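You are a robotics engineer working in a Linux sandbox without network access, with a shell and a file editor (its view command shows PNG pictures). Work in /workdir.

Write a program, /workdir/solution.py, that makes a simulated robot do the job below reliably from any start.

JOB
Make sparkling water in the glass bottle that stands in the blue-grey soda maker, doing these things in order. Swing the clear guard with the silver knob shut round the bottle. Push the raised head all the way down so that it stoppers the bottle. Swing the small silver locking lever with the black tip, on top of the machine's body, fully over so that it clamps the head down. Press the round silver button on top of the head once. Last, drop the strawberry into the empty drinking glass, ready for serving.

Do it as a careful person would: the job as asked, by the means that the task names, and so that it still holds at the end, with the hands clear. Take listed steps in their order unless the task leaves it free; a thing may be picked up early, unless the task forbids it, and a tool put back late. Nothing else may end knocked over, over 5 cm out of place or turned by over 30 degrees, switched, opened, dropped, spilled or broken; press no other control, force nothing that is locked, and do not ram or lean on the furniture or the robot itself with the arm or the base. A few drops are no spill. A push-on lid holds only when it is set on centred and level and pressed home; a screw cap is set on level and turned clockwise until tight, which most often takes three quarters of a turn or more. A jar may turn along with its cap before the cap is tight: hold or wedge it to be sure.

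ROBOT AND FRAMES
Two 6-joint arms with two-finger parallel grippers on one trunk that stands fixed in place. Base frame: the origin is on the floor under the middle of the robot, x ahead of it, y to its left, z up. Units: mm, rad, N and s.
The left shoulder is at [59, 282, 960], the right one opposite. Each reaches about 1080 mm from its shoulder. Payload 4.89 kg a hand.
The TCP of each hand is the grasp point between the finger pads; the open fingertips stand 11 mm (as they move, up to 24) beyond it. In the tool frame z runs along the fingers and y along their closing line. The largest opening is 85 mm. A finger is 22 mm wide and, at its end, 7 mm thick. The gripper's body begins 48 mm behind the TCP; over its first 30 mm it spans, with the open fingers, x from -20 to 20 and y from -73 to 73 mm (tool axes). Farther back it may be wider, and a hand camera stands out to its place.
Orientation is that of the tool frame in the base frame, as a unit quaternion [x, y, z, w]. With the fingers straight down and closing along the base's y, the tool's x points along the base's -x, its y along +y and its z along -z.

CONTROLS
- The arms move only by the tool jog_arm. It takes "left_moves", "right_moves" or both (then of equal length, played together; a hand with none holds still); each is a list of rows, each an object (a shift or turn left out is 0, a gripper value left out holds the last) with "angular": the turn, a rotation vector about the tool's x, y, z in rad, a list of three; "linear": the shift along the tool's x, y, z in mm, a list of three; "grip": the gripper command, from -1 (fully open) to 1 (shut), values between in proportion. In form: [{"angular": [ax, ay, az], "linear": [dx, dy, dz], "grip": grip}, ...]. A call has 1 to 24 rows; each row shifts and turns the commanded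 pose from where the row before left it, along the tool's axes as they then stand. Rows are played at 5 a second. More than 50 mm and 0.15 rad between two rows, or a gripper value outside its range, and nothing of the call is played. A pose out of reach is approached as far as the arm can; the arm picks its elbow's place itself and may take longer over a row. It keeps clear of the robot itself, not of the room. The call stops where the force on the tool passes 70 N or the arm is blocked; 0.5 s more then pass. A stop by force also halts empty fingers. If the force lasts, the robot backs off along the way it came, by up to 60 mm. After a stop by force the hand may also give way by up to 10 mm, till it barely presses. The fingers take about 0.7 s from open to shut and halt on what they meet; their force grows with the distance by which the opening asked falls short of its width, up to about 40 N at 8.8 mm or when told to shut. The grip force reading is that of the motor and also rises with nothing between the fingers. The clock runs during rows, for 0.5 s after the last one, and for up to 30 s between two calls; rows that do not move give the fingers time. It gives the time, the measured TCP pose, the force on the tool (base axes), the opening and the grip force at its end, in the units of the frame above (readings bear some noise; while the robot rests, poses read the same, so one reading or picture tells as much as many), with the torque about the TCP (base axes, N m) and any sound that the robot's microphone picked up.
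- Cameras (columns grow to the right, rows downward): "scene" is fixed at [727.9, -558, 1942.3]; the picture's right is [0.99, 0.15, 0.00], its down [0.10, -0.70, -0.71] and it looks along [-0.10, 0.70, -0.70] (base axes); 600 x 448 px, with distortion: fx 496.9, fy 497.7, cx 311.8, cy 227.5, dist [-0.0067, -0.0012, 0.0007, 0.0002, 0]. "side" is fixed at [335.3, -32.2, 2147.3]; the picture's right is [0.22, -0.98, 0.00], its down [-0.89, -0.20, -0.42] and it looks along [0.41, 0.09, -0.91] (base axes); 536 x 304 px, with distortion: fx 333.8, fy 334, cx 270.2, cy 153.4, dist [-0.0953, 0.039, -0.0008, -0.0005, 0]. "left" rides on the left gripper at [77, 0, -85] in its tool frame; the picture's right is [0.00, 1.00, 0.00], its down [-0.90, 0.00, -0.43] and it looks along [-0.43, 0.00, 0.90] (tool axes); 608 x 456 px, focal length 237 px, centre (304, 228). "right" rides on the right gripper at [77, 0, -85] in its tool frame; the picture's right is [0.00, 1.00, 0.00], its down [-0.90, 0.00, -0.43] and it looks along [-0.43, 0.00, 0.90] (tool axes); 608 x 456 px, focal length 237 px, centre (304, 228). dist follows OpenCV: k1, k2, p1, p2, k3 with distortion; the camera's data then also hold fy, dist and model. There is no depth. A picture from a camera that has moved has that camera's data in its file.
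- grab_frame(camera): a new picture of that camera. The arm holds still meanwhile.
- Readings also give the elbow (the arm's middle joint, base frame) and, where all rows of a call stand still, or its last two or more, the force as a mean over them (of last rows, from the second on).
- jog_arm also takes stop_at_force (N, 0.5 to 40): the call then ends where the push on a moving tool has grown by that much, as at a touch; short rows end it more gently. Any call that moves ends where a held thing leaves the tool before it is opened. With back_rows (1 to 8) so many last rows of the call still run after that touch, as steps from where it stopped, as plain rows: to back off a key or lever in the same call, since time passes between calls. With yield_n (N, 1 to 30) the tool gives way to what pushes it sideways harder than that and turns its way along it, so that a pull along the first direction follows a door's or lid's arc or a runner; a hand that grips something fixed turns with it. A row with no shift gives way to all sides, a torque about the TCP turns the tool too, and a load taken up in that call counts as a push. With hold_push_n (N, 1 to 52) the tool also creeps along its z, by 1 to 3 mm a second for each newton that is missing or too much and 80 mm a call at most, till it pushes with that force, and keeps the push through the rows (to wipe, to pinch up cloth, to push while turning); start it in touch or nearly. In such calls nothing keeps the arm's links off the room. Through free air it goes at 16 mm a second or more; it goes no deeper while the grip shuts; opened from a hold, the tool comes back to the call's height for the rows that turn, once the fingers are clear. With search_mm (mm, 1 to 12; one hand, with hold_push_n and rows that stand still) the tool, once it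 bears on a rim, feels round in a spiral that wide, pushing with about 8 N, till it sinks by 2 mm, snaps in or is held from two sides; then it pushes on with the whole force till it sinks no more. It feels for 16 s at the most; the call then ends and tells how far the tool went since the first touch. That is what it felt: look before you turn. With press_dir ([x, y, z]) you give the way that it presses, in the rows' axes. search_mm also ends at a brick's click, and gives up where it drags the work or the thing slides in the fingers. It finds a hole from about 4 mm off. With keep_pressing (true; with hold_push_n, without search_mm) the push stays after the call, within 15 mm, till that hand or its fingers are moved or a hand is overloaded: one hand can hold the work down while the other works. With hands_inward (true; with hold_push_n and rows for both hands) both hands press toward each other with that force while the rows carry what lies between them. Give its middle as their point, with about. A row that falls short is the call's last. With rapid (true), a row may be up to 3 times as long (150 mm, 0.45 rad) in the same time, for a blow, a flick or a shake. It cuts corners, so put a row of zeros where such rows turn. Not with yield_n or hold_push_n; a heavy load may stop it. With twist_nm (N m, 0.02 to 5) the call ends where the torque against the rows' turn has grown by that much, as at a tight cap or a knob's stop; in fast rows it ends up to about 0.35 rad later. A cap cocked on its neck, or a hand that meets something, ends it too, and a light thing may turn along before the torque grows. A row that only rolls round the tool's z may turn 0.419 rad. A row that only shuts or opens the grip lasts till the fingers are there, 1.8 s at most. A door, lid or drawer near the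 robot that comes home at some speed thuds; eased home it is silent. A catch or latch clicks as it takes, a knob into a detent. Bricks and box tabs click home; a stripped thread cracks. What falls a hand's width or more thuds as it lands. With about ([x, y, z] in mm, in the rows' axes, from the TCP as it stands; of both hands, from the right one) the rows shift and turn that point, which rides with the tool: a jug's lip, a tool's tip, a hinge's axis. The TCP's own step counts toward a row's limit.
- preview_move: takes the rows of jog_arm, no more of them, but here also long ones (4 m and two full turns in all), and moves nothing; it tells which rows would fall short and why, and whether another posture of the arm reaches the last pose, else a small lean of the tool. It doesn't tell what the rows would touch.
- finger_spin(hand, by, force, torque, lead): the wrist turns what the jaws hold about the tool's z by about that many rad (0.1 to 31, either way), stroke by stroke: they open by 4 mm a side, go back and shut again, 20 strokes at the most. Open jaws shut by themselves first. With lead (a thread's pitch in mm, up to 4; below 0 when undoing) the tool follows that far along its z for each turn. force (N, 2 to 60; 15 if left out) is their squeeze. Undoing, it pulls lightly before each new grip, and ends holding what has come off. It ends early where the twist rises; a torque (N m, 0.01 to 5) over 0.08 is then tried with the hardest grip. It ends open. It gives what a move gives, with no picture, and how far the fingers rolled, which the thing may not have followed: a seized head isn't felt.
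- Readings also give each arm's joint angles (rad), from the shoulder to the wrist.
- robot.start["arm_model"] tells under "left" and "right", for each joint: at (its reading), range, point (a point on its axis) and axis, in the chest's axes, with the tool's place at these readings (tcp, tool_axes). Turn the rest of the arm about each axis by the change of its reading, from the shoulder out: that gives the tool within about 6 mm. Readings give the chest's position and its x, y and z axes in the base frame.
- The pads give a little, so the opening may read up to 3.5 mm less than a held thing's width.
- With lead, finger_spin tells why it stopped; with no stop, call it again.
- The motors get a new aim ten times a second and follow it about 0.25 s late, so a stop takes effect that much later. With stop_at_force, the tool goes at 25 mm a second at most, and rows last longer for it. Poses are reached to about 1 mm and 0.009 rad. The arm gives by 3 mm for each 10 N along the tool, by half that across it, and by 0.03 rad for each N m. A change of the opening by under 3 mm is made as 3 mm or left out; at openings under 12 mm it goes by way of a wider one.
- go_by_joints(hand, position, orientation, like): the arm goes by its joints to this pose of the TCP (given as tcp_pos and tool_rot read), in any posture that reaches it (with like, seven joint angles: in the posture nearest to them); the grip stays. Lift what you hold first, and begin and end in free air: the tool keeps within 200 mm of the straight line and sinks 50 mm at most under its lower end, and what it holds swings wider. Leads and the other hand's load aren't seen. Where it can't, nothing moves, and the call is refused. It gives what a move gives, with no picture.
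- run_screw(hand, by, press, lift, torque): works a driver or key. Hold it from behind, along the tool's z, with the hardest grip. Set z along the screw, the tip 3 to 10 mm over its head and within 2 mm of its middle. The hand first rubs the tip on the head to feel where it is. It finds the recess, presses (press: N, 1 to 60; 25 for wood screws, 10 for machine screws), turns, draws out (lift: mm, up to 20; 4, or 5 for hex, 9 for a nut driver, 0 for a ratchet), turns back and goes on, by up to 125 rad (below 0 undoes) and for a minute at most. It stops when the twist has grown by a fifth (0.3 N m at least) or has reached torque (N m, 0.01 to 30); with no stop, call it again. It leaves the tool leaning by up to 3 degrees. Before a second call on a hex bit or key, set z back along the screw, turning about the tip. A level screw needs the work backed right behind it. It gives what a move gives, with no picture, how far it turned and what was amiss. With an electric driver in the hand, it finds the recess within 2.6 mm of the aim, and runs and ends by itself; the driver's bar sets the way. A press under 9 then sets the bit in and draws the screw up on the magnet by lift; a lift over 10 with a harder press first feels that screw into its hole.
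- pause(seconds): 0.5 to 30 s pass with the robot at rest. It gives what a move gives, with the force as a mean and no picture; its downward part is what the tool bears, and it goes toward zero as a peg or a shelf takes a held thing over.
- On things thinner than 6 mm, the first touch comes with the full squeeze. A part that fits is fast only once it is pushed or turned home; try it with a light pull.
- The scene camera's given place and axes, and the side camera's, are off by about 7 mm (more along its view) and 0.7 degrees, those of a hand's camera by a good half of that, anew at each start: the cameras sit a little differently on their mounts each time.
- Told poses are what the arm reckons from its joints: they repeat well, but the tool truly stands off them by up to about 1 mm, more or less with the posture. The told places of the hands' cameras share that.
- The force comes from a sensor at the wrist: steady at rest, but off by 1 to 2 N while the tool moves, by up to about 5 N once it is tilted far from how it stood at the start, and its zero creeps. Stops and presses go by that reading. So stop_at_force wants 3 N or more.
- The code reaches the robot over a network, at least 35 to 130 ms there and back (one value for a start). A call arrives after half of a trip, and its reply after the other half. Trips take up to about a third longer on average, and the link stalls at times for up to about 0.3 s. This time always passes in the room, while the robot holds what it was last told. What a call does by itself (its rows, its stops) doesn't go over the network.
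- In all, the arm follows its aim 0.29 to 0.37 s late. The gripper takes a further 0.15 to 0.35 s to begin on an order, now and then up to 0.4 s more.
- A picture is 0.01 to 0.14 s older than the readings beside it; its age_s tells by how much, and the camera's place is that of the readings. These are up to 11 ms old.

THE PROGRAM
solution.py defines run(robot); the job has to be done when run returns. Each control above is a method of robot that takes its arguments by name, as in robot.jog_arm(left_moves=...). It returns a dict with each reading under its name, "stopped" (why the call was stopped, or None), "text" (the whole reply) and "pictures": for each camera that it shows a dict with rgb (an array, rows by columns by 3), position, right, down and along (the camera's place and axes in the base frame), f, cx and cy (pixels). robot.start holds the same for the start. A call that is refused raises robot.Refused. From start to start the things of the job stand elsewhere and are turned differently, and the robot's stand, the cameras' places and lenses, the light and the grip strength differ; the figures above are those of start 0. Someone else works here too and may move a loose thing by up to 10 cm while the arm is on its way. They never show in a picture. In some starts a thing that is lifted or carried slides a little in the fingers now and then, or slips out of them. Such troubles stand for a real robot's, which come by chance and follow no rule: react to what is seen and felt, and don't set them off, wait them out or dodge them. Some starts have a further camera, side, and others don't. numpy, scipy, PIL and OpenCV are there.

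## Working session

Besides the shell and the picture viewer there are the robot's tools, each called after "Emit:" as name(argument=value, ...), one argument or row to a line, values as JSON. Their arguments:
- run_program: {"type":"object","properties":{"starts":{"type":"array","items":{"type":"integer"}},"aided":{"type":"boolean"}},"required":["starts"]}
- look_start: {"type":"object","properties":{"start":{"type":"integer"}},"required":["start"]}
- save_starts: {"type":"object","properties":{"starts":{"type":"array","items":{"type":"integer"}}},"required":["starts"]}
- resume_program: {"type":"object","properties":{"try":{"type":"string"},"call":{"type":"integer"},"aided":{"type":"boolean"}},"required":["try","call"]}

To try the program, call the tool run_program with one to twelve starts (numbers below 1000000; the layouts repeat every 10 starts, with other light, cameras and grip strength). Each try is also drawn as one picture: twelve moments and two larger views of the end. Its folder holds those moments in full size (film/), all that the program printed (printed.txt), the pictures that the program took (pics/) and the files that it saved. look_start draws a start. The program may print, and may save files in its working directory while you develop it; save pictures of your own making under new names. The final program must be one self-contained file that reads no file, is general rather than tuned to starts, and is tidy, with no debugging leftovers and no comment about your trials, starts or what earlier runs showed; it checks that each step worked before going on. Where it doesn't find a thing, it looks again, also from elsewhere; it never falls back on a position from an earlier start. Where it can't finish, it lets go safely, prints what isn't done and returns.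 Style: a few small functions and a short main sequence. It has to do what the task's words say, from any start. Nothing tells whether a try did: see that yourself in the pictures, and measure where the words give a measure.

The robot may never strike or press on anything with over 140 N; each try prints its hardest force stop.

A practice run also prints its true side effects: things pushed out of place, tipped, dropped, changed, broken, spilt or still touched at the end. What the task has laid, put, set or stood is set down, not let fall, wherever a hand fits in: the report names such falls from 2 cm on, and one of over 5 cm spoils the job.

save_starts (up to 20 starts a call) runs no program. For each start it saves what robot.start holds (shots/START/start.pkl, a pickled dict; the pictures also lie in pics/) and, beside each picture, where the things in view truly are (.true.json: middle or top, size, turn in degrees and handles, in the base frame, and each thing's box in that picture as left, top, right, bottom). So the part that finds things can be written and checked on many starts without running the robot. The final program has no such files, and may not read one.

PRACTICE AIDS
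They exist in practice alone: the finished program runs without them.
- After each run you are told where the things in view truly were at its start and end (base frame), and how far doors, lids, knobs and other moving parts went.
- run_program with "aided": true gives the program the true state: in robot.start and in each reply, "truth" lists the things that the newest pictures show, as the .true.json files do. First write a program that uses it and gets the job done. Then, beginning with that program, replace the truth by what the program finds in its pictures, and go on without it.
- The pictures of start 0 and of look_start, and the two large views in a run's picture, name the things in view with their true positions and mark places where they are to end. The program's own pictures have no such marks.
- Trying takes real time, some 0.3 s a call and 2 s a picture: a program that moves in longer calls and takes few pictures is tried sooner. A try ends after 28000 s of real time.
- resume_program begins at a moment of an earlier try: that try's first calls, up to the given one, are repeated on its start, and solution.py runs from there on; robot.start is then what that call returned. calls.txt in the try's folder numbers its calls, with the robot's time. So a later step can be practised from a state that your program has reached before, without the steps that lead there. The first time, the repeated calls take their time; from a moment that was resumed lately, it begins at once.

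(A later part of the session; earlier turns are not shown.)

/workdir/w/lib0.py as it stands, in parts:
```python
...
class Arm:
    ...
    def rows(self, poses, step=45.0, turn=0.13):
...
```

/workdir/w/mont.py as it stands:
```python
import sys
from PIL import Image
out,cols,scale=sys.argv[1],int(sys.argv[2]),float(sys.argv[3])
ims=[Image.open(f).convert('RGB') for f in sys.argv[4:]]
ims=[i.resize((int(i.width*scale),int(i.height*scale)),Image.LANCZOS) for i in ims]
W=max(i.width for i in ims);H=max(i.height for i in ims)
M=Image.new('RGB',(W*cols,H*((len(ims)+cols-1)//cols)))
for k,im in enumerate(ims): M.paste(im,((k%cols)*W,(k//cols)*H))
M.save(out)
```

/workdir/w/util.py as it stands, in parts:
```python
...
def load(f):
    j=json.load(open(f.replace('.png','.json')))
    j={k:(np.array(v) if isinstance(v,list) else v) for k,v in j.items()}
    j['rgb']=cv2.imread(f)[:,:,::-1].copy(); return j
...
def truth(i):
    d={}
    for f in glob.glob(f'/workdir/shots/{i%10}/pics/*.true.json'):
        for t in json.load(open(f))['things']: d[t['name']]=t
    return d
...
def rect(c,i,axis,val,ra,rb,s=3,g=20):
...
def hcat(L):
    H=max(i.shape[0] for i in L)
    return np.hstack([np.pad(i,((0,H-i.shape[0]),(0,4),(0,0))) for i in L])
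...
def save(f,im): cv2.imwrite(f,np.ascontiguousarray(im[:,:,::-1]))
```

Emit:
resume_program(
  try="005_start0",
  call=89,
  aided=true,
)

```text
start 0: the program ran to its end; ended at 120 s after 8 calls; force stops 0; side effects: none; picture: runs/006_start0/film.png
truly, at the start (base frame, mm): soda maker guard middle [713.0, 155.0, 1073.0], turned to 90.0 degrees (shut 0.0, open 120.0); soda maker head middle [781.0, 11.0, 1349.0], slid to 153.7 (shut 0.0, open 155.0); soda maker head lock middle [786.0, -88.0, 1231.0], turned to 90.0 degrees (shut 0.0, open 90.0); soda maker button middle [771.0, 21.0, 1377.0], slid to -0.0 (shut 0.0, open 2.0); strawberry middle [559.0, 24.0, 967.0], turned 152.0 degrees; juice glass middle [696.0, -120.0, 997.0], turned 71.0 degrees; cork middle [735.0, -255.0, 972.0], turned 135.0 degrees; carafe middle [778.0, 14.0, 1056.0], turned -135.0 degrees; soda maker middle [803.0, -11.0, 1186.0], turned -135.0 degrees; paper towel roll middle [469.0, 218.0, 789.0], turned 142.0 degrees
truly, at the end (base frame, mm): soda maker guard middle [727.0, 32.0, 1073.0], turned to 0.0 degrees (shut 0.0, open 120.0); soda maker head middle [780.0, 10.0, 1196.0], slid to 0.7 (shut 0.0, open 155.0); soda maker head lock middle [786.0, -54.0, 1231.0], turned to -0.0 degrees (shut 0.0, open 90.0); soda maker button middle [770.0, 20.0, 1224.0], slid to -0.0 (shut 0.0, open 2.0); strawberry middle [698.0, -129.0, 973.0], turned 169.0 degrees; juice glass middle [696.0, -119.0, 997.0], turned 71.0 degrees; soda maker middle [802.0, -12.0, 1186.0], turned -134.0 degrees; carafe middle [777.0, 13.0, 1056.0], turned -134.0 degrees; cork middle [735.0, -255.0, 972.0], turned 135.0 degrees; paper towel roll middle [469.0, 218.0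, 789.0], turned 142.0 degrees
truly, parts that move: soda maker guard turns from 0 (shut) to 120 (open) degrees: 90 at the start, 0 to 90 on the way, 0 at the end; soda maker head slides from 0 (shut) to 155 (open) mm: 153.7 at the start, 0.7 to 153.7 on the way, 0.7 at the end; soda maker head lock turns from 0 (shut) to 90 (open) degrees: 90 at the start, -0 to 90 on the way, -0 at the end; soda maker button slides from 0 (shut) to 2 (open) mm: -0 at the start, -0 to -0 on the way, -0 at the end
in t 115.9 tcp [ 695.6 -119.9  117.1] F [-0.3 -0.2  0.2] gap 28.8 15.5  []
open t 117.2 tcp [ 695.6 -119.9  117.1] F [ 0.1 -0.4  0.4] gap 44.7 0.0  []
out t 118.8 tcp [ 696.  -119.7  170.8] F [ 0.1 -0.1 -0.1] gap 44.7 0.2  []
out t 120.3 tcp [ 758.5 -152.9  238.6] F [ 0.1  0.  -0.1] gap 44.7 0.2  []
```

```bash
cd /workdir; cat > w/t4.py <<'EOF'
from util import *
D='runs/003_start0/pics/'
a=load(D+'002_left.png');b=load(D+'023_left.png');c=load('runs/005_start0/pics/108_right.png');d=load('runs/002_start0/pics/004_left.png')
def enh(im):
    f=im.astype(np.float32);return np.clip(f+2.5*(f-cv2.GaussianBlur(f,(0,0),8)),0,255).astype(np.uint8)
for x in (a,b,c,d): x['rgb']=enh(x['rgb'])
save('w/a.png',hcat([rect(a,0,1,-64,(-40,220),(-20,240),2.6,40),rect(d,0,0,180,(-100,40),(-20,240),2.6,40),rect(c,0,1,66,(-60,100),(-20,240),2.6,40),rect(b,0,0,52,(-90,90),(-20,240),2.6,40)]))
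EOF
python3 w/t4.py
```

```text
(no output)
```

View /workdir/w/a.png

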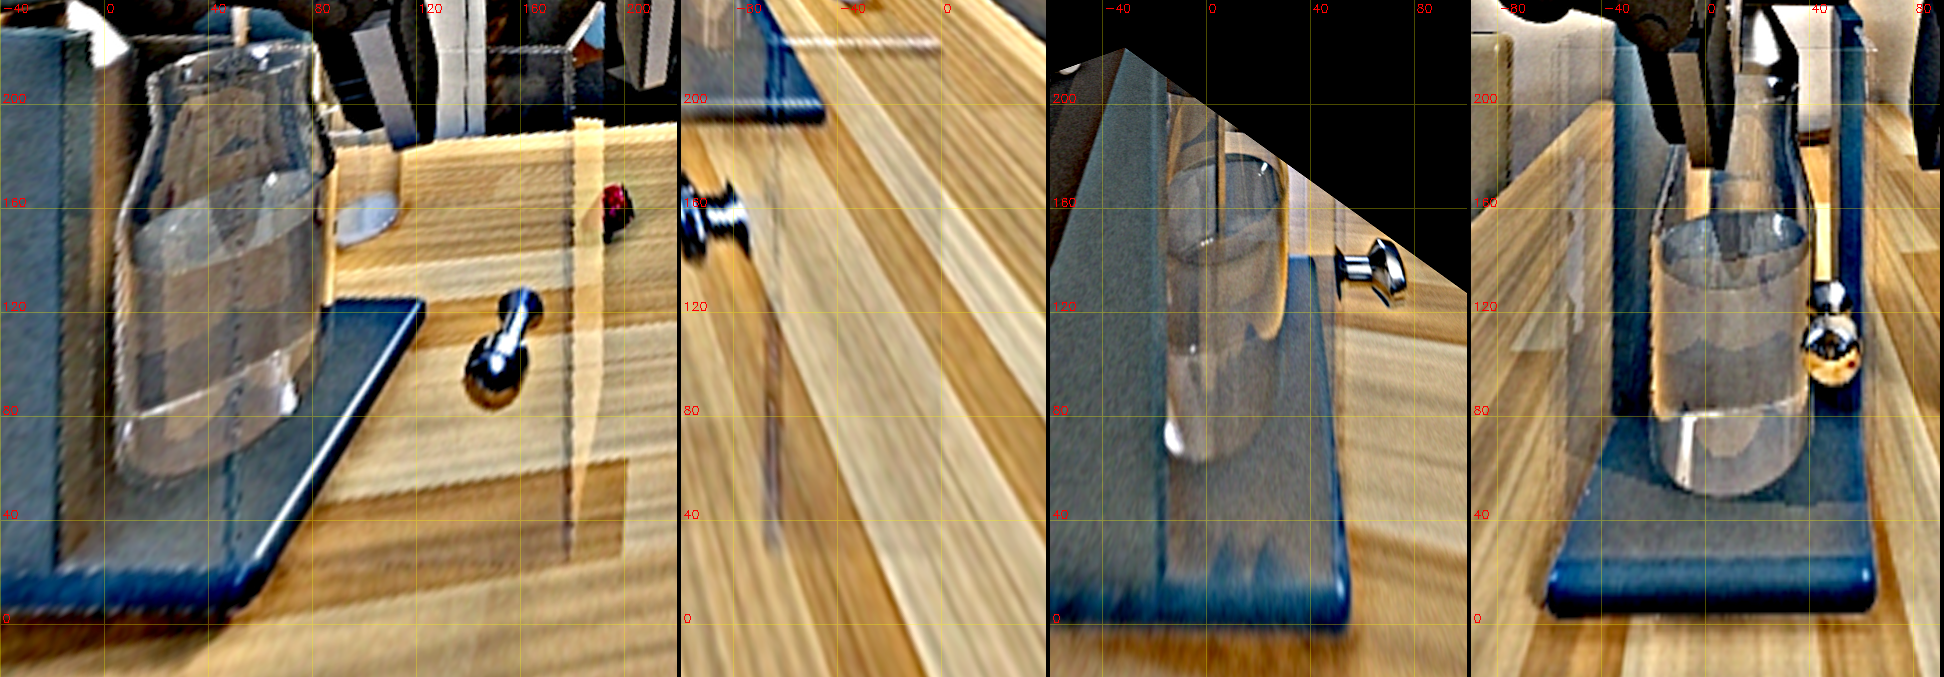

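```bash
cd /workdir; cat > w/p1_motion.py <<'EOF'
"""Make sparkling water with the soda maker, then drop the strawberry into the glass.

Lengths are in mm. Machine coordinates are (front, side, height), from the point of the
worktop under the button; the locking lever is on the positive side.
"""
from itertools import product

import cv2
import numpy as np
from scipy.spatial.transform import Rotation

UP = np.array([0.0, 0.0, 1.0])

# The hand: its camera's place and axes (right, down, along), and the shut fingertips.
CAMERA_AT = np.array([77.0, 0.0, -85.0])
CAMERA_AXES = np.array([[0.0, -0.9028, -0.43], [1.0, 0.0, 0.0], [0.0, -0.43, 0.9028]])
TIP = 24.0

# The things, as they are built.
HEAD_TOP, HEAD_TRAVEL, BUTTON_TOP = 270.0, 154.0, 275.0
HINGE, KNOB_HEIGHT, KNOB_WIDTH = (50.0, -64.0), 120.0, 22.0
LEVER_PIVOT, PADDLE_RADIUS, PADDLE_HEIGHT = (-87.7, 42.4), 42.0, 287.0
GLASS_RADIUS, GLASS_HEIGHT = 32.0, 90.0
BERRY_RADIUS, BERRY_HEIGHT = 17.0, 29.0


class Failed(Exception):
    """A step of the job cannot be completed."""


# ---------------------------------------------------------------- geometry

def unit(v):
    return np.asarray(v, float) / np.linalg.norm(v)


def turn(vector):
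    return cv2.Rodrigues(np.asarray(vector, float))[0]


def turn_between(a, b):
    """Rotation vector from the axes a to the axes b, in the axes a."""
    return Rotation.from_matrix(a.T @ b).as_rotvec()


def heading(angle):
    return np.array([np.cos(angle), np.sin(angle), 0.0])


def tool_axes(azimuth, tilt, roll=0.0):
    """Fingers down, their wrist leaning by tilt toward azimuth; at roll 0 the camera is on that side."""
    return turn(UP * azimuth) @ turn([0, np.pi + tilt, 0]) @ turn(UP * (np.pi + roll))


def view_pose(eye, target, roll):
    """Tool pose that shows target above the fingers; at roll 0 the camera hangs under the hand."""
    back = np.asarray(eye, float) - target
    lean = np.arctan2(np.hypot(back[0], back[1]), back[2])
    axes = tool_axes(np.arctan2(back[1], back[0]), lean, roll) @ turn([0, 0.25, 0])
    return eye - axes @ CAMERA_AT, axes


def box(low, high, origin=(0, 0, 0), yaw=0.0):
    """An upright box as (centre, half sizes, axes), from two corners in a turned frame."""
    axes, low, high = turn(UP * yaw), np.array(low, float), np.array(high, float)
    return origin + axes @ (low + high) / 2, (high - low) / 2, axes


def distance_to(boxes, points):
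    """Distance of each point from the nearest of the boxes."""
    return np.min([np.linalg.norm(np.maximum(np.abs((points - centre) @ axes) - half, 0), axis=-1)
                   for centre, half, axes in boxes], axis=0)


# ---------------------------------------------------------------- arms

def hand_balls(gap):
    """Balls (x, y, z, radius) in tool axes that cover the hand; the first two are the finger pads."""
    fingers = [(0, s * y, z, r) for y, z, r in ((gap / 2 + 1, 13, 11), (gap / 2 + 6, -14, 15),
                                               (gap / 2 + 14, -36, 19), (gap / 4 + 32, -65, 22))
               for s in (1, -1)]
    body = [(0, 0, -z, 43) for z in (115, 150, 190, 230, 265)]
    return np.array(fingers + body + [(0, 0, -75, 30), (82, 0, -96, 27), (-42, 0, -98, 26)], float)


class Arm:
    """One arm: its kinematics, its latest readings and its moves."""

    def __init__(self, robot, side):
        self.robot, self.side = robot, side
        model, chest = robot.start["arm_model"][side], np.array(robot.start["chest position"])
        self.joints = [i for i, axis in enumerate(model["axis"]) if np.any(axis)]
        self.zero = np.array(model["at"])[self.joints]
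        self.low, self.high = np.array(model["range"])[self.joints].T + [[0.15], [-0.15]]
        self.low[[2, 4]], self.high[4] = 0.3, np.pi - 0.3  # away from a stretched elbow or wrist
        self.points = np.array(model["point"])[self.joints] + chest
        self.spins = np.array([unit(model["axis"][i]) for i in self.joints])
        self.rest = model["tcp"] + chest, Rotation.from_matrix(np.transpose(model["tool_axes"])).as_matrix()
        self.mount = np.zeros(6)  # shift and turn of the camera from its told place, in its own axes
        self.read(robot.start)

    def read(self, reply):
        self.pos = np.array(reply[self.side + "_tcp_pos"], float)
        self.axes = Rotation.from_quat(reply[self.side + "_tool_rot"]).as_matrix()
        self.q = np.array(reply[self.side + "_joint angles"])[self.joints]
        self.gap = reply[self.side + "_finger_gap"]
        self.squeeze = reply[self.side + "_grasp_force"]
        self.text = reply["text"]

    def forward(self, q):
        """Tool position and axes, and a point on and the direction of each joint's axis."""
        rot, shift, points, spins = np.eye(3), np.zeros(3), [], []
        for spin, point, angle in zip(self.spins, self.points, q - self.zero):
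            points.append(rot @ point + shift)
            spins.append(rot @ spin)
            rot = rot @ turn(spin * angle)
            shift = points[-1] - rot @ point
        return rot @ self.rest[0] + shift, rot @ self.rest[1], np.array(points), np.array(spins)

    def solve(self, pose, q):
        """Joint angles for a pose, searched from q; None where it is out of comfortable reach."""
        for _ in range(30):
            pos, axes, points, spins = self.forward(q)
            error = np.r_[(pose[0] - pos) / 300, cv2.Rodrigues(pose[1] @ axes.T)[0].ravel()]
            if np.abs(error).max() < 2e-3:
                return q if self.low[5] < q[5] < self.high[5] else None
            jacobian = np.vstack([np.cross(spins, pos - points).T / 300, spins.T])
            step = jacobian.T @ np.linalg.solve(jacobian @ jacobian.T + 2e-3 * np.eye(6), error)
            q = q + step * min(1.0, 0.5 / np.abs(step).max())
            q = np.r_[np.clip(q, self.low, self.high)[:5], (q[5] + np.pi) % (2 * np.pi) - np.pi]
        return None

    def postures(self, poses):
        """Joint angles along the poses, or None where the arm can't follow them."""
        found = []
        for pose in poses:
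            q = self.solve(pose, found[-1] if found else self.zero)
            if q is None or (found and np.abs(q - found[-1]).max() > 1.5):
                return None
            found.append(q)
        return found

    def balls(self, q, gap):
        """Centres and radii of balls that cover the hand, the wrist and the forearm."""
        pos, axes, points, _ = self.forward(q)
        hand, wrist = hand_balls(gap), pos - 242 * axes[:, 2]
        links = np.vstack([np.linspace(points[2], points[3], 7),
                           points[3] + np.outer([-0.2, 0.35, 0.7], points[4] - points[3]),
                           wrist + np.outer([0.4, 0.8, 1.25], points[4] - wrist)])
        return np.vstack([pos + hand[:, :3] @ axes.T, links]), np.r_[hand[:, 3], np.full(len(links), 48.0)]

    def jog(self, rows, **options):
        """Play rows; tells whether they were stopped early."""
        for first in range(0, len(rows), 24):
            reply = self.robot.jog_arm(**{self.side + "_moves": rows[first:first + 24]}, **options)
            self.read(reply)
            if reply["stopped"]:
                return True
        return False

    def move(self, poses, step=40.0, force=None):
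        """Go straight from pose to pose, step mm a row; tells whether something stopped the hand."""
        rows, (pos, axes) = [], (self.pos, self.axes)
        for to_pos, to_axes in poses:
            swing = turn_between(axes, to_axes)
            count = int(max(np.linalg.norm(to_pos - pos) / step, np.linalg.norm(swing) / 0.14)) + 1
            rows += [{"linear": ((to_pos - pos) @ axes @ turn(swing * k / count) / count).tolist(),
                      "angular": (swing / count).tolist()} for k in range(count)]
            pos, axes = to_pos, to_axes
        return self.jog(rows, **({"stop_at_force": force} if force else {}))

    def shift(self, by, step=30.0, force=None):
        return self.move([(self.pos + by, self.axes)], step, force)

    def open_to(self, gap):
        self.jog([{"grip": float(np.clip(1 - gap / 42.5, -1, 1))}])


class Scene:
    """The two arms and what is known of the things on the worktop."""

    def __init__(self, robot):
        self.robot = robot
        self.arms = [Arm(robot, "left"), Arm(robot, "right")]
        self.origin, self.yaw = None, 0.0
        self.guard, self.lift = np.pi / 2, HEAD_TRAVEL
        self.glass = None

    def point(self, front, side, height):
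        return self.origin + turn(UP * self.yaw) @ np.array([front, side, height], float)

    def knob(self, angle):
        """The middle of the guard's knob when the guard is open by angle."""
        return self.point(*HINGE, KNOB_HEIGHT) + turn(UP * (self.yaw - angle)) @ [23.0, 109.0, 0.0]

    def guard_boxes(self, angle):
        frame = self.point(*HINGE, 0), self.yaw - angle
        return [box((-2, 0, 18), (2, 130, 224), *frame), box((-67, 126, 18), (2, 130, 224), *frame)]

    def obstacles(self):
        if self.origin is None:
            return []
        head = UP * self.lift
        parts = [((-145, -65, 0), (-15, 65, 270)), ((-15, -65, 0), (55, 65, 18)), ((-15, -66, 0), (52, 42, 224)),
                 ((-126, -13, 270), (-100, 13, 468)), ((-95, 35, 270), (-33, 97, 298)),
                 ((-70, -65, 200) + head, (50, 65, 270) + head), ((50, -45, 252) + head, (90, 45, 266) + head),
                 ((-134, -20, 270) + head, (-38, 20, 300) + head)]
        boxes = [box(low, high, self.origin, self.yaw) for low, high in parts] + self.guard_boxes(self.guard)
        if self.glass is not None:
            boxes += [box((-33, -14, 0), (33, 14, GLASS_HEIGHT), self.glass, k * np.pi / 4) for k in range(4)]
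        return boxes

    def clearance(self, arm, postures, gap, touching=False):
        """Least room round the arm in these postures; the pads are left out where they are to touch."""
        balls = [arm.balls(q, gap) for q in postures]
        centres, radii = np.array([b[0] for b in balls]), balls[0][1]
        other = self.arms[arm is self.arms[0]]
        far_centres, far_radii = other.balls(other.q, other.gap)
        room = (np.linalg.norm(centres[:, :, None] - far_centres, axis=-1) - far_radii - 25).min(-1)
        if self.origin is not None:
            room = np.minimum(room, distance_to(self.obstacles(), centres))
            room[:, 2:] = np.minimum(room, centres[..., 2] - self.origin[2])[:, 2:]
        return (room - radii)[:, 2 if touching else 0:].min()

    def choose(self, options, path, gap, touching=False, enough=15.0):
        """The first option (arm, ...) whose path has room enough, else the one with most room."""
        best, most = None, 3.0
        for option in options:
            postures = option[0].postures(path(*option[1:]))
            room = self.clearance(option[0], postures, gap, touching) if postures else 0.0
            if room > most:
                best, most = option, room
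            if room >= enough:
                break
        if best is None:
            raise Failed("no arm gets there with room to spare")
        return best

    def travel(self, arm, pose):
        """Take the hand to a pose through free air, by a detour where the direct way is tight."""
        goal = arm.solve(pose, arm.zero)
        if goal is None:
            raise Failed("a pose is out of reach")

        def between(a, b):
            return list(np.linspace(a, b, int(np.abs(b - a).max() / 0.07) + 2)[1:])

        needed = min(30.0, self.clearance(arm, [arm.q, goal], arm.gap) - 3)
        random = np.random.default_rng(0)
        for spread in np.linspace(0, 0.9, 300):
            via = np.clip((arm.q + goal) / 2 + spread * random.normal(size=6), arm.low, arm.high)
            way = between(arm.q, via) + between(via, goal)
            if self.clearance(arm, way, arm.gap) >= needed:
                break
        else:
            raise Failed("no free way for the arm")
        arm.move([arm.forward(q)[:2] for q in way[:-1]] + [pose], 48)
        if np.linalg.norm(arm.pos - pose[0]) > 12:
            raise Failed("the arm was held up on its way")

    def park(self, arm):
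        """Draw the arm back to where its camera overlooks the worktop."""
        sign = 1 if arm.side == "left" else -1
        self.travel(arm, view_pose(np.array([330.0, sign * 400, 1430]), np.array([660.0, 0, 1080]), sign * np.pi / 2))
EOF
cat > w/t5.py <<'EOF'
exec(open('w/p1_motion.py').read())
import pickle
np.set_printoptions(precision=2,suppress=True)
class R: start=pickle.load(open('shots/0/start.pkl','rb'))
S=Scene(R)
print(tool_axes(np.pi,0), tool_axes(np.pi,.5))
for arm in S.arms:
    sign = 1 if arm.side == "left" else -1
    for roll in (0,np.pi/2,-np.pi/2,np.pi):
        p=view_pose(np.array([330.0, sign * 400, 1430]), np.array([660.0, 0, 1080]), roll)
        c=p[1]@CAMERA_AXES; d=unit(np.array([330,-sign*400,-350]))@c
        print(arm.side,roll,p[0],p[1][:,2],arm.solve(p,arm.zero), 237*d[:2]/d[2])
EOF
python3 w/t5.py
```

```text
[[-1.  0. -0.]
 [ 0.  1.  0.]
 [ 0.  0. -1.]] [[-0.88  0.    0.48]
 [-0.    1.   -0.  ]
 [-0.48 -0.   -0.88]]
left 0 [ 402.56  312.04 1417.68] [ 0.42 -0.51 -0.75] [-0.66 -0.48  1.33  0.88  0.84 -1.53] [  0.   -46.69]
left 1.5707963267948966 [ 342.16  301.07 1373.27] [ 0.7  -0.46 -0.54] None [  0.   -46.69]
left -1.5707963267948966 [ 424.82  369.26 1373.27] [ 0.32 -0.78 -0.54] [-0.88 -0.31  1.35  0.41  0.74 -0.61] [ -0.   -46.69]
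left 3.141592653589793 [ 364.42  358.28 1328.86] [ 0.6  -0.73 -0.34] [-1.38 -0.62  1.68  0.    0.75  0.39] [ -0.   -46.69]
right 0 [ 402.56 -312.04 1417.68] [ 0.42  0.51 -0.75] [-0.66 -0.48  1.33  0.88  0.84 -1.53] [ -0.   -46.69]
right 1.5707963267948966 [ 424.82 -369.26 1373.27] [ 0.32  0.78 -0.54] [-0.88 -0.31  1.35  0.41  0.73 -0.61] [  0.   -46.69]
right -1.5707963267948966 [ 342.16 -301.07 1373.27] [ 0.7   0.46 -0.54] None [ -0.   -46.69]
right 3.141592653589793 [ 364.42 -358.28 1328.86] [ 0.6   0.73 -0.34] [-1.38 -0.62  1.68  0.    0.75  0.39] [  0.   -46.69]
```

```bash
cd /workdir; python3 - <<'EOF'
s=open('w/p1_motion.py').read()
s=s.replace("view_pose(np.array([330.0, sign * 400, 1430]), np.array([660.0, 0, 1080]), sign * np.pi / 2))","view_pose(np.array([360.0, sign * 350, 1430]), np.array([660.0, 0, 1100]), -sign * 1.2))")
open('w/p1_motion.py','w').write(s)
EOF
cat > w/exp6.py <<'EOF'


def inspect_pose(scene, azimuth, roll):
    return view_pose(scene.point(-20, 0, 440) + 330 * heading(azimuth), scene.point(-10, 0, 190), roll)


def run(robot):
    np.set_printoptions(precision=2, suppress=True)
    scene = Scene(robot)
    T = {t["name"]: t for t in robot.start["truth"]}
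    for arm in scene.arms:
        scene.park(arm)
    for arm in scene.arms:
        robot.grab_frame(camera=arm.side)
    robot.grab_frame(camera="scene")
    scene.origin = np.array(T["soda maker button"]["centre"]); scene.origin[2] = 952
    scene.yaw = np.radians(135)
    for arm in scene.arms:
        d = arm.points[1] - scene.origin
        az = np.arctan2(d[1], d[0]); sign = 1 if arm.side == "left" else -1
        for swing, rolls in ((0.15, (1.5, 1.0, 0.5, 0)), (-0.6, (-1.5, -1.0, -0.5, 0))):
            o = scene.choose([(arm, az + sign * swing, sign * r) for r in rolls], lambda *o: [inspect_pose(scene, *o)], 85, enough=40)
            scene.travel(arm, inspect_pose(scene, *o[1:]))
            print(arm.side, o[1:], arm.q)
            robot.grab_frame(camera=arm.side)
        scene.park(arm)
EOF
cat w/p1_motion.py w/exp6.py > solution.py
cat > w/fake.py <<'EOF'
"""Kinematic stand-in for the robot, for checking plans offline."""
import pickle, numpy as np, cv2
from scipy.spatial.transform import Rotation
from util import truth
class Fake:
    Refused=RuntimeError
    def __init__(s,i,ns):
        s.start=pickle.load(open(f'/workdir/shots/{i}/start.pkl','rb')); s.start['truth']=list(truth(i).values())
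        s.st={k:v for k,v in s.start.items() if k!='pictures'}; s.arm={k:ns['Arm'](s,k) for k in('left','right')}; s.rows=0
    def jog_arm(s,left_moves=None,right_moves=None,**kw):
        side='left' if left_moves else 'right'; a=s.arm[side]
        for r in left_moves or right_moves:
            s.rows+=1
            assert np.linalg.norm(r.get('linear',0))<=50 and np.linalg.norm(r.get('angular',0))<=.15
            a.pos=a.pos+a.axes@np.array(r.get('linear',[0,0,0.]));a.axes=a.axes@cv2.Rodrigues(np.array(r.get('angular',[0,0,0.])))[0]
            if 'grip' in r: s.st[side+'_finger_gap']=42.5*(1-r['grip'])
            q=a.solve((a.pos,a.axes),a.q)
            if q is None: print('   fake: out of comfortable reach',side,a.pos)
            else: a.q=q
        s.st[side+'_tcp_pos']=a.pos;s.st[side+'_tool_rot']=Rotation.from_matrix(a.axes).as_quat();s.st[side+'_joint angles']=np.insert(a.q,2,0)
        return dict(s.st)
    def grab_frame(s,camera): return dict(s.st,pictures=s.start['pictures'])
EOF
cat > w/t6.py <<'EOF'
import sys,time; sys.path.insert(0,'w')
from fake import Fake
ns={};exec(open('solution.py').read(),ns)
for i in map(int,sys.argv[1:]):
    t=time.time();f=Fake(i,ns);print('== start',i);ns['run'](f);print('rows',f.rows,'cpu',round(time.time()-t,1))
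EOF
python3 w/t6.py 0 4 6 8
```

```text
== start 0
left (np.float64(2.940568741928894), 1.5) [ 0.74  0.09  1.4   2.18  2.22 -1.07]
left (np.float64(2.190568741928894), -1.5) [-0.24  0.17  1.16  1.4   0.66  0.21]
right (np.float64(-2.889109683680505), -1.5) [ 0.73  0.06  1.44  2.26  2.15 -1.17]
right (np.float64(-2.139109683680505), 1.5) [-0.22  0.24  1.06  1.31  0.64  0.12]
rows 140 cpu 0.1
== start 4
left (np.float64(2.999104805101444), 1.5) [ 0.68  0.12  1.36  2.18  2.22 -1.07]
left (np.float64(2.249104805101444), -1.5) [-0.28  0.2   1.13  1.42  0.66  0.25]
right (np.float64(-2.865671218323036), -1.5) [ 0.72  0.17  1.33  2.27  2.13 -1.2 ]
right (np.float64(-2.115671218323036), 1.5) [-0.16  0.36  0.91  1.34  0.64  0.2 ]
rows 140 cpu 0.1
== start 6
left (np.float64(2.936441287445398), 1.5) [ 0.85 -0.12  1.59  2.1   2.29 -0.96]
left (np.float64(2.186441287445398), -1.5) [-0.38 -0.07  1.37  1.19  0.66 -0.01]
right (np.float64(-2.7817823862052395), -1.5) [ 0.87 -0.09  1.58  2.25  2.18 -1.14]
right (np.float64(-2.0317823862052395), 1.5) [-0.2   0.09  1.2   1.19  0.64 -0.02]
rows 136 cpu 0.1
== start 8
left (np.float64(2.878786685342125), 1.5) [ 0.8   0.06  1.43  2.19  2.22 -1.07]
left (np.float64(2.128786685342125), -1.5) [-0.2   0.15  1.18  1.37  0.66  0.18]
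right (np.float64(-2.91455821882085), -1.5) [ 0.74 -0.04  1.54  2.24  2.18 -1.13]
right (np.float64(-2.16455821882085), 1.5) [-0.3   0.12  1.18  1.24  0.64  0.04]
rows 136 cpu 0.1
```

Emit:
run_program(
  starts=[0,1,2,3,4,5,6,7,8,9],
  aided=true,
)

```text
start 0: the program ran to its end; ended at 34 s after 15 calls; force stops 0; side effects: none; picture: runs/007_start0/film.png
truly, at the start (base frame, mm): soda maker guard middle [713.0, 155.0, 1073.0], turned to 90.0 degrees (shut 0.0, open 120.0); soda maker head middle [781.0, 11.0, 1349.0], slid to 153.7 (shut 0.0, open 155.0); soda maker head lock middle [786.0, -88.0, 1231.0], turned to 90.0 degrees (shut 0.0, open 90.0); soda maker button middle [771.0, 21.0, 1377.0], slid to -0.0 (shut 0.0, open 2.0); strawberry middle [559.0, 24.0, 967.0], turned 152.0 degrees; juice glass middle [696.0, -120.0, 997.0], turned 71.0 degrees; cork middle [735.0, -255.0, 972.0], turned 135.0 degrees; carafe middle [778.0, 14.0, 1056.0], turned -135.0 degrees; soda maker middle [803.0, -11.0, 1186.0], turned -135.0 degrees; paper towel roll middle [469.0, 218.0, 789.0], turned 142.0 degrees
truly, at the end (base frame, mm): soda maker guard middle [713.0, 155.0, 1073.0], turned to 90.0 degrees (shut 0.0, open 120.0); soda maker head middle [781.0, 11.0, 1349.0], slid to 153.7 (shut 0.0, open 155.0); soda maker head lock middle [786.0, -88.0, 1231.0], turned to 90.0 degrees (shut 0.0, open 90.0); soda maker button middle [771.0, 21.0, 1377.0], slid to -0.0 (shut 0.0, open 2.0); strawberry middle [559.0, 24.0, 967.0], turned 152.0 degrees; juice glass middle [696.0, -120.0, 997.0], turned 71.0 degrees
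truly, parts that move: soda maker guard turns from 0 (shut) to 120 (open) degrees: 90 at the start, 90 to 90 on the way, 90 at the end; soda maker head slides from 0 (shut) to 155 (open) mm: 153.7 at the start, 153.7 to 153.7 on the way, 153.7 at the end; soda maker head lock turns from 0 (shut) to 90 (open) degrees: 90 at the start, 90 to 90 on the way, 90 at the end; soda maker button slides from 0 (shut) to 2 (open) mm: -0 at the start, -0 to -0 on the way, -0 at the end
left (np.float64(2.940568741928894), 1.5) [ 0.74  0.09  1.4   2.19  2.23 -1.06]
left (np.float64(2.190568741928894), -1.5) [-0.24  0.17  1.16  1.4   0.66  0.22]
right (np.float64(-2.889109683680505), -1.5) [ 0.73  0.06  1.44  2.26  2.15 -1.17]
right (np.float64(-2.139109683680505), 1.5) [-0.22  0.24  1.05  1.3   0.64  0.12]

start 1: the program ran to its end; ended at 34 s after 15 calls; force stops 0; side effects: none; picture: runs/007_start1/film.png
truly, at the start (base frame, mm): soda maker guard middle [677.0, 190.0, 1073.0], turned to 90.0 degrees (shut 0.0, open 120.0); soda maker head middle [745.0, 47.0, 1349.0], slid to 153.7 (shut 0.0, open 155.0); soda maker head lock middle [750.0, -53.0, 1231.0], turned to 90.0 degrees (shut 0.0, open 90.0); soda maker button middle [735.0, 57.0, 1377.0], slid to -0.0 (shut 0.0, open 2.0); strawberry middle [499.0, 74.0, 967.0], turned 79.0 degrees; juice glass middle [585.0, -45.0, 997.0], turned -169.0 degrees; cork middle [700.0, -219.0, 972.0], turned 135.0 degrees; carafe middle [742.0, 49.0, 1056.0], turned -135.0 degrees; soda maker middle [767.0, 25.0, 1186.0], turned -135.0 degrees; paper towel roll middle [433.0, 253.0, 789.0], turned 142.0 degrees
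truly, at the end (base frame, mm): soda maker guard middle [677.0, 190.0, 1073.0], turned to 90.0 degrees (shut 0.0, open 120.0); soda maker head middle [745.0, 47.0, 1349.0], slid to 153.7 (shut 0.0, open 155.0); soda maker head lock middle [750.0, -53.0, 1231.0], turned to 90.0 degrees (shut 0.0, open 90.0); soda maker button middle [735.0, 57.0, 1377.0], slid to -0.0 (shut 0.0, open 2.0); strawberry middle [499.0, 74.0, 967.0], turned 79.0 degrees; juice glass middle [585.0, -45.0, 997.0], turned -169.0 degrees
truly, parts that move: soda maker guard turns from 0 (shut) to 120 (open) degrees: 90 at the start, 90 to 90 on the way, 90 at the end; soda maker head slides from 0 (shut) to 155 (open) mm: 153.7 at the start, 153.7 to 153.7 on the way, 153.7 at the end; soda maker head lock turns from 0 (shut) to 90 (open) degrees: 90 at the start, 90 to 90 on the way, 90 at the end; soda maker button slides from 0 (shut) to 2 (open) mm: -0 at the start, -0 to -0 on the way, -0 at the end
left (np.float64(2.9703300555045096), 1.5) [ 0.76 -0.01  1.49  2.15  2.25 -1.02]
left (np.float64(2.2203300555045096), -1.5) [-0.32  0.05  1.26  1.33  0.66  0.13]
right (np.float64(-2.826939782080943), -1.5) [ 0.79  0.04  1.46  2.25  2.15 -1.16]
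right (np.float64(-2.076939782080943), 1.5) [-0.17  0.22  1.08  1.28  0.64  0.09]

start 2: the program ran to its end; ended at 34 s after 15 calls; force stops 0; side effects: none; picture: runs/007_start2/film.png
truly, at the start (base frame, mm): soda maker guard middle [642.0, 155.0, 1073.0], turned to 90.0 degrees (shut 0.0, open 120.0); soda maker head middle [710.0, 11.0, 1349.0], slid to 153.7 (shut 0.0, open 155.0); soda maker head lock middle [715.0, -88.0, 1231.0], turned to 90.0 degrees (shut 0.0, open 90.0); soda maker button middle [700.0, 21.0, 1377.0], slid to -0.0 (shut 0.0, open 2.0); strawberry middle [436.0, -3.0, 967.0], turned -173.0 degrees; juice glass middle [611.0, -92.0, 997.0], turned 65.0 degrees; cork middle [665.0, -255.0, 972.0], turned 135.0 degrees; carafe middle [707.0, 14.0, 1056.0], turned -135.0 degrees; soda maker middle [732.0, -11.0, 1186.0], turned -135.0 degrees
truly, at the end (base frame, mm): soda maker guard middle [642.0, 155.0, 1073.0], turned to 90.0 degrees (shut 0.0, open 120.0); soda maker head middle [710.0, 11.0, 1349.0], slid to 153.7 (shut 0.0, open 155.0); soda maker head lock middle [715.0, -88.0, 1231.0], turned to 90.0 degrees (shut 0.0, open 90.0); soda maker button middle [700.0, 21.0, 1377.0], slid to -0.0 (shut 0.0, open 2.0); strawberry middle [436.0, -3.0, 967.0], turned -173.0 degrees; juice glass middle [611.0, -92.0, 997.0], turned 65.0 degrees
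truly, parts that move: soda maker guard turns from 0 (shut) to 120 (open) degrees: 90 at the start, 90 to 90 on the way, 90 at the end; soda maker head slides from 0 (shut) to 155 (open) mm: 153.7 at the start, 153.7 to 153.7 on the way, 153.7 at the end; soda maker head lock turns from 0 (shut) to 90 (open) degrees: 90 at the start, 90 to 90 on the way, 90 at the end; soda maker button slides from 0 (shut) to 2 (open) mm: -0 at the start, -0 to -0 on the way, -0 at the end
left (np.float64(2.905053692875838), 1.5) [ 0.82 -0.03  1.52  2.15  2.25 -1.01]
left (np.float64(2.155053692875838), -1.5) [-0.28  0.04  1.27  1.28  0.66  0.09]
right (np.float64(-2.8504521204649467), -1.5) [ 0.81 -0.07  1.57  2.25  2.18 -1.13]
right (np.float64(-2.1004521204649467), 1.5) [-0.25  0.1   1.2   1.22  0.64  0.01]

start 3: the program ran to its end; ended at 34 s after 15 calls; force stops 0; side effects: none; picture: runs/007_start3/film.png
truly, at the start (base frame, mm): soda maker guard middle [642.0, 155.0, 1073.0], turned to 90.0 degrees (shut 0.0, open 120.0); soda maker head middle [710.0, 11.0, 1349.0], slid to 153.7 (shut 0.0, open 155.0); soda maker head lock middle [715.0, -88.0, 1231.0], turned to 90.0 degrees (shut 0.0, open 90.0); soda maker button middle [700.0, 21.0, 1377.0], slid to -0.0 (shut 0.0, open 2.0); strawberry middle [598.0, -21.0, 967.0], turned -74.0 degrees; juice glass middle [464.0, -23.0, 997.0], turned -60.0 degrees; cork middle [665.0, -255.0, 972.0], turned 135.0 degrees; carafe middle [707.0, 14.0, 1056.0], turned -135.0 degrees; soda maker middle [732.0, -11.0, 1186.0], turned -135.0 degrees
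truly, at the end (base frame, mm): soda maker guard middle [642.0, 155.0, 1073.0], turned to 90.0 degrees (shut 0.0, open 120.0); soda maker head middle [710.0, 11.0, 1349.0], slid to 153.7 (shut 0.0, open 155.0); soda maker head lock middle [715.0, -88.0, 1231.0], turned to 90.0 degrees (shut 0.0, open 90.0); soda maker button middle [700.0, 21.0, 1377.0], slid to -0.0 (shut 0.0, open 2.0); strawberry middle [598.0, -21.0, 967.0], turned -74.0 degrees; juice glass middle [464.0, -23.0, 997.0], turned -60.0 degrees
truly, parts that move: soda maker guard turns from 0 (shut) to 120 (open) degrees: 90 at the start, 90 to 90 on the way, 90 at the end; soda maker head slides from 0 (shut) to 155 (open) mm: 153.7 at the start, 153.7 to 153.7 on the way, 153.7 at the end; soda maker head lock turns from 0 (shut) to 90 (open) degrees: 90 at the start, 90 to 90 on the way, 90 at the end; soda maker button slides from 0 (shut) to 2 (open) mm: -0 at the start, -0 to -0 on the way, -0 at the end
left (np.float64(2.904944803018172), 1.5) [ 0.83 -0.03  1.51  2.14  2.26 -1.01]
left (np.float64(2.154944803018172), -1.5) [-0.28  0.04  1.27  1.28  0.65  0.08]
right (np.float64(-2.850391926490184), -1.5) [ 0.81 -0.06  1.56  2.24  2.18 -1.13]
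right (np.float64(-2.100391926490184), 1.5) [-0.25  0.1   1.2   1.21  0.64  0.01]

start 4: the program ran to its end; ended at 35 s after 15 calls; force stops 0; side effects: none; picture: runs/007_start4/film.png
truly, at the start (base frame, mm): soda maker guard middle [748.0, 190.0, 1073.0], turned to 90.0 degrees (shut 0.0, open 120.0); soda maker head middle [816.0, 47.0, 1349.0], slid to 153.7 (shut 0.0, open 155.0); soda maker head lock middle [821.0, -53.0, 1231.0], turned to 90.0 degrees (shut 0.0, open 90.0); soda maker button middle [806.0, 57.0, 1377.0], slid to -0.0 (shut 0.0, open 2.0); strawberry middle [601.0, 71.0, 967.0], turned 106.0 degrees; juice glass middle [797.0, -114.0, 997.0], turned 87.0 degrees; cork middle [771.0, -219.0, 972.0], turned 135.0 degrees; carafe middle [813.0, 49.0, 1056.0], turned -135.0 degrees; paper towel roll middle [504.0, 253.0, 789.0], turned 142.0 degrees
truly, at the end (base frame, mm): soda maker guard middle [748.0, 190.0, 1073.0], turned to 90.0 degrees (shut 0.0, open 120.0); soda maker head middle [816.0, 47.0, 1349.0], slid to 153.7 (shut 0.0, open 155.0); soda maker head lock middle [821.0, -53.0, 1231.0], turned to 90.0 degrees (shut 0.0, open 90.0); soda maker button middle [806.0, 57.0, 1377.0], slid to -0.0 (shut 0.0, open 2.0); strawberry middle [601.0, 71.0, 967.0], turned 106.0 degrees; juice glass middle [797.0, -114.0, 997.0], turned 87.0 degrees
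truly, parts that move: soda maker guard turns from 0 (shut) to 120 (open) degrees: 90 at the start, 90 to 90 on the way, 90 at the end; soda maker head slides from 0 (shut) to 155 (open) mm: 153.7 at the start, 153.7 to 153.7 on the way, 153.7 at the end; soda maker head lock turns from 0 (shut) to 90 (open) degrees: 90 at the start, 90 to 90 on the way, 90 at the end; soda maker button slides from 0 (shut) to 2 (open) mm: -0 at the start, -0 to -0 on the way, -0 at the end
left (np.float64(2.999104805101444), 1.5) [ 0.68  0.12  1.36  2.18  2.22 -1.07]
left (np.float64(2.249104805101444), -1.5) [-0.28  0.2   1.13  1.43  0.66  0.25]
right (np.float64(-2.865671218323036), -1.5) [ 0.72  0.17  1.33  2.27  2.13 -1.2 ]
right (np.float64(-2.115671218323036), 1.5) [-0.15  0.36  0.92  1.34  0.64  0.2 ]

start 5: the program ran to its end; ended at 34 s after 15 calls; force stops 0; side effects: none; picture: runs/007_start5/film.png
truly, at the start (base frame, mm): soda maker guard middle [677.0, 120.0, 1073.0], turned to 90.0 degrees (shut 0.0, open 120.0); soda maker head middle [745.0, -24.0, 1349.0], slid to 153.7 (shut 0.0, open 155.0); soda maker head lock middle [750.0, -124.0, 1231.0], turned to 90.0 degrees (shut 0.0, open 90.0); soda maker button middle [735.0, -14.0, 1377.0], slid to -0.0 (shut 0.0, open 2.0); strawberry middle [608.0, 58.0, 967.0], turned 154.0 degrees; juice glass middle [684.0, -145.0, 997.0], turned -175.0 degrees; cork middle [700.0, -290.0, 972.0], turned 135.0 degrees; soda maker middle [767.0, -46.0, 1186.0], turned -135.0 degrees; carafe middle [742.0, -21.0, 1056.0], turned -135.0 degrees
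truly, at the end (base frame, mm): soda maker guard middle [677.0, 120.0, 1073.0], turned to 90.0 degrees (shut 0.0, open 120.0); soda maker head middle [745.0, -24.0, 1349.0], slid to 153.7 (shut 0.0, open 155.0); soda maker head lock middle [750.0, -124.0, 1231.0], turned to 90.0 degrees (shut 0.0, open 90.0); soda maker button middle [735.0, -14.0, 1377.0], slid to -0.0 (shut 0.0, open 2.0); strawberry middle [608.0, 58.0, 967.0], turned 154.0 degrees; juice glass middle [684.0, -145.0, 997.0], turned -175.0 degrees
truly, parts that move: soda maker guard turns from 0 (shut) to 120 (open) degrees: 90 at the start, 90 to 90 on the way, 90 at the end; soda maker head slides from 0 (shut) to 155 (open) mm: 153.7 at the start, 153.7 to 153.7 on the way, 153.7 at the end; soda maker head lock turns from 0 (shut) to 90 (open) degrees: 90 at the start, 90 to 90 on the way, 90 at the end; soda maker button slides from 0 (shut) to 2 (open) mm: -0 at the start, -0 to -0 on the way, -0 at the end
left (np.float64(2.8789805240219497), 1.5) [ 0.8   0.06  1.43  2.18  2.22 -1.06]
left (np.float64(2.1289805240219497), -1.5) [-0.2   0.15  1.16  1.36  0.66  0.18]
right (np.float64(-2.914251953928977), -1.5) [ 0.74 -0.04  1.53  2.23  2.18 -1.13]
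right (np.float64(-2.164251953928977), 1.5) [-0.3   0.13  1.18  1.24  0.64  0.04]

start 6: the program ran to its end; ended at 35 s after 15 calls; force stops 0; side effects: none; picture: runs/007_start6/film.png
truly, at the start (base frame, mm): soda maker guard middle [607.0, 190.0, 1073.0], turned to 90.0 degrees (shut 0.0, open 120.0); soda maker head middle [675.0, 47.0, 1349.0], slid to 153.7 (shut 0.0, open 155.0); soda maker head lock middle [679.0, -53.0, 1231.0], turned to 90.0 degrees (shut 0.0, open 90.0); soda maker button middle [665.0, 57.0, 1377.0], slid to -0.0 (shut 0.0, open 2.0); strawberry middle [521.0, 169.0, 967.0], turned -166.0 degrees; juice glass middle [695.0, -145.0, 997.0], turned -27.0 degrees; cork middle [629.0, -219.0, 972.0], turned 135.0 degrees; carafe middle [672.0, 49.0, 1056.0], turned -135.0 degrees; soda maker middle [697.0, 25.0, 1186.0], turned -135.0 degrees
truly, at the end (base frame, mm): soda maker guard middle [607.0, 190.0, 1073.0], turned to 90.0 degrees (shut 0.0, open 120.0); soda maker head middle [675.0, 47.0, 1349.0], slid to 153.7 (shut 0.0, open 155.0); soda maker head lock middle [679.0, -53.0, 1231.0], turned to 90.0 degrees (shut 0.0, open 90.0); soda maker button middle [665.0, 57.0, 1377.0], slid to -0.0 (shut 0.0, open 2.0); strawberry middle [521.0, 169.0, 967.0], turned -166.0 degrees; juice glass middle [695.0, -145.0, 997.0], turned -27.0 degrees
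truly, parts that move: soda maker guard turns from 0 (shut) to 120 (open) degrees: 90 at the start, 90 to 90 on the way, 90 at the end; soda maker head slides from 0 (shut) to 155 (open) mm: 153.7 at the start, 153.7 to 153.7 on the way, 153.7 at the end; soda maker head lock turns from 0 (shut) to 90 (open) degrees: 90 at the start, 90 to 90 on the way, 90 at the end; soda maker button slides from 0 (shut) to 2 (open) mm: -0 at the start, -0 to -0 on the way, -0 at the end
left (np.float64(2.936441287445398), 1.5) [ 0.85 -0.12  1.59  2.1   2.29 -0.96]
left (np.float64(2.186441287445398), -1.5) [-0.37 -0.07  1.36  1.19  0.66 -0.01]
right (np.float64(-2.7817823862052395), -1.5) [ 0.87 -0.09  1.59  2.25  2.17 -1.14]
right (np.float64(-2.0317823862052395), 1.5) [-0.2   0.09  1.2   1.19  0.65 -0.01]

start 7: the program ran to its end; ended at 34 s after 15 calls; force stops 0; side effects: none; picture: runs/007_start7/film.png
truly, at the start (base frame, mm): soda maker guard middle [677.0, 120.0, 1073.0], turned to 90.0 degrees (shut 0.0, open 120.0); soda maker head middle [745.0, -24.0, 1349.0], slid to 153.7 (shut 0.0, open 155.0); soda maker head lock middle [750.0, -124.0, 1231.0], turned to 90.0 degrees (shut 0.0, open 90.0); soda maker button middle [735.0, -14.0, 1377.0], slid to -0.0 (shut 0.0, open 2.0); strawberry middle [556.0, -153.0, 967.0], turned -118.0 degrees; juice glass middle [502.0, -57.0, 997.0], turned -126.0 degrees; cork middle [700.0, -290.0, 972.0], turned 135.0 degrees; soda maker middle [767.0, -46.0, 1186.0], turned -135.0 degrees; carafe middle [742.0, -21.0, 1056.0], turned -135.0 degrees
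truly, at the end (base frame, mm): soda maker guard middle [677.0, 120.0, 1073.0], turned to 90.0 degrees (shut 0.0, open 120.0); soda maker head middle [745.0, -24.0, 1349.0], slid to 153.7 (shut 0.0, open 155.0); soda maker head lock middle [750.0, -124.0, 1231.0], turned to 90.0 degrees (shut 0.0, open 90.0); soda maker button middle [735.0, -14.0, 1377.0], slid to -0.0 (shut 0.0, open 2.0); strawberry middle [556.0, -153.0, 967.0], turned -118.0 degrees; juice glass middle [502.0, -57.0, 997.0], turned -126.0 degrees
truly, parts that move: soda maker guard turns from 0 (shut) to 120 (open) degrees: 90 at the start, 90 to 90 on the way, 90 at the end; soda maker head slides from 0 (shut) to 155 (open) mm: 153.7 at the start, 153.7 to 153.7 on the way, 153.7 at the end; soda maker head lock turns from 0 (shut) to 90 (open) degrees: 90 at the start, 90 to 90 on the way, 90 at the end; soda maker button slides from 0 (shut) to 2 (open) mm: -0 at the start, -0 to -0 on the way, -0 at the end
left (np.float64(2.8789805240219497), 1.5) [ 0.8   0.06  1.43  2.19  2.23 -1.07]
left (np.float64(2.1289805240219497), -1.5) [-0.2   0.15  1.17  1.37  0.66  0.18]
right (np.float64(-2.914251953928977), -1.5) [ 0.74 -0.04  1.53  2.23  2.17 -1.13]
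right (np.float64(-2.164251953928977), 1.5) [-0.3   0.12  1.18  1.24  0.64  0.04]

start 8: the program ran to its end; ended at 33 s after 15 calls; force stops 0; side effects: none; picture: runs/007_start8/film.png
truly, at the start (base frame, mm): soda maker guard middle [677.0, 120.0, 1073.0], turned to 90.0 degrees (shut 0.0, open 120.0); soda maker head middle [745.0, -24.0, 1349.0], slid to 153.7 (shut 0.0, open 155.0); soda maker head lock middle [750.0, -124.0, 1231.0], turned to 90.0 degrees (shut 0.0, open 90.0); soda maker button middle [735.0, -14.0, 1377.0], slid to -0.0 (shut 0.0, open 2.0); strawberry middle [441.0, 37.0, 967.0], turned 123.0 degrees; juice glass middle [748.0, -218.0, 997.0], turned 60.0 degrees; cork middle [700.0, -290.0, 972.0], turned 135.0 degrees; soda maker middle [767.0, -46.0, 1186.0], turned -135.0 degrees; carafe middle [742.0, -21.0, 1056.0], turned -135.0 degrees
truly, at the end (base frame, mm): soda maker guard middle [677.0, 120.0, 1073.0], turned to 90.0 degrees (shut 0.0, open 120.0); soda maker head middle [745.0, -24.0, 1349.0], slid to 153.7 (shut 0.0, open 155.0); soda maker head lock middle [750.0, -124.0, 1231.0], turned to 90.0 degrees (shut 0.0, open 90.0); soda maker button middle [735.0, -14.0, 1377.0], slid to -0.0 (shut 0.0, open 2.0); strawberry middle [441.0, 37.0, 967.0], turned 123.0 degrees; juice glass middle [748.0, -218.0, 997.0], turned 60.0 degrees
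truly, parts that move: soda maker guard turns from 0 (shut) to 120 (open) degrees: 90 at the start, 90 to 90 on the way, 90 at the end; soda maker head slides from 0 (shut) to 155 (open) mm: 153.7 at the start, 153.7 to 153.7 on the way, 153.7 at the end; soda maker head lock turns from 0 (shut) to 90 (open) degrees: 90 at the start, 90 to 90 on the way, 90 at the end; soda maker button slides from 0 (shut) to 2 (open) mm: -0 at the start, -0 to -0 on the way, -0 at the end
left (np.float64(2.878786685342125), 1.5) [ 0.8   0.06  1.43  2.18  2.23 -1.06]
left (np.float64(2.128786685342125), -1.5) [-0.2   0.15  1.17  1.37  0.66  0.18]
right (np.float64(-2.91455821882085), -1.5) [ 0.74 -0.04  1.53  2.24  2.18 -1.13]
right (np.float64(-2.16455821882085), 1.5) [-0.3   0.12  1.19  1.25  0.64  0.04]

start 9: the program ran to its end; ended at 35 s after 15 calls; force stops 0; side effects: none; picture: runs/007_start9/film.png
truly, at the start (base frame, mm): soda maker guard middle [677.0, 120.0, 1073.0], turned to 90.0 degrees (shut 0.0, open 120.0); soda maker head middle [745.0, -24.0, 1349.0], slid to 153.7 (shut 0.0, open 155.0); soda maker head lock middle [750.0, -124.0, 1231.0], turned to 90.0 degrees (shut 0.0, open 90.0); soda maker button middle [735.0, -14.0, 1377.0], slid to -0.0 (shut 0.0, open 2.0); strawberry middle [570.0, 28.0, 967.0], turned -80.0 degrees; juice glass middle [614.0, -179.0, 997.0], turned -146.0 degrees; cork middle [700.0, -290.0, 972.0], turned 135.0 degrees; soda maker middle [767.0, -46.0, 1186.0], turned -135.0 degrees; carafe middle [742.0, -21.0, 1056.0], turned -135.0 degrees
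truly, at the end (base frame, mm): soda maker guard middle [677.0, 120.0, 1073.0], turned to 90.0 degrees (shut 0.0, open 120.0); soda maker head middle [745.0, -24.0, 1349.0], slid to 153.7 (shut 0.0, open 155.0); soda maker head lock middle [750.0, -124.0, 1231.0], turned to 90.0 degrees (shut 0.0, open 90.0); soda maker button middle [735.0, -14.0, 1377.0], slid to -0.0 (shut 0.0, open 2.0); strawberry middle [570.0, 28.0, 967.0], turned -80.0 degrees; juice glass middle [614.0, -179.0, 997.0], turned -146.0 degrees
truly, parts that move: soda maker guard turns from 0 (shut) to 120 (open) degrees: 90 at the start, 90 to 90 on the way, 90 at the end; soda maker head slides from 0 (shut) to 155 (open) mm: 153.7 at the start, 153.7 to 153.7 on the way, 153.7 at the end; soda maker head lock turns from 0 (shut) to 90 (open) degrees: 90 at the start, 90 to 90 on the way, 90 at the end; soda maker button slides from 0 (shut) to 2 (open) mm: -0 at the start, -0 to -0 on the way, -0 at the end
left (np.float64(2.879089148337134), 1.5) [ 0.81  0.06  1.43  2.19  2.23 -1.07]
left (np.float64(2.129089148337134), -1.5) [-0.2   0.15  1.17  1.37  0.66  0.18]
right (np.float64(-2.91435323779996), -1.5) [ 0.74 -0.03  1.53  2.23  2.18 -1.13]
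right (np.float64(-2.16435323779996), 1.5) [-0.3   0.12  1.18  1.25  0.64  0.04]
```

```bash
cd /workdir; ls runs/007_start5/pics/*.png | xargs -n1 basename | tr '\n' ' '; python3 w/mont.py w/a.png 3 0.9 $(ls runs/007_start5/pics/*.png | grep -v -e 000_ -e scene)
```

```text
000_left.png 000_right.png 000_scene.png 000_side.png 004_left.png 005_right.png 006_scene.png 009_left.png 012_left.png 016_right.png 019_right.png 
```

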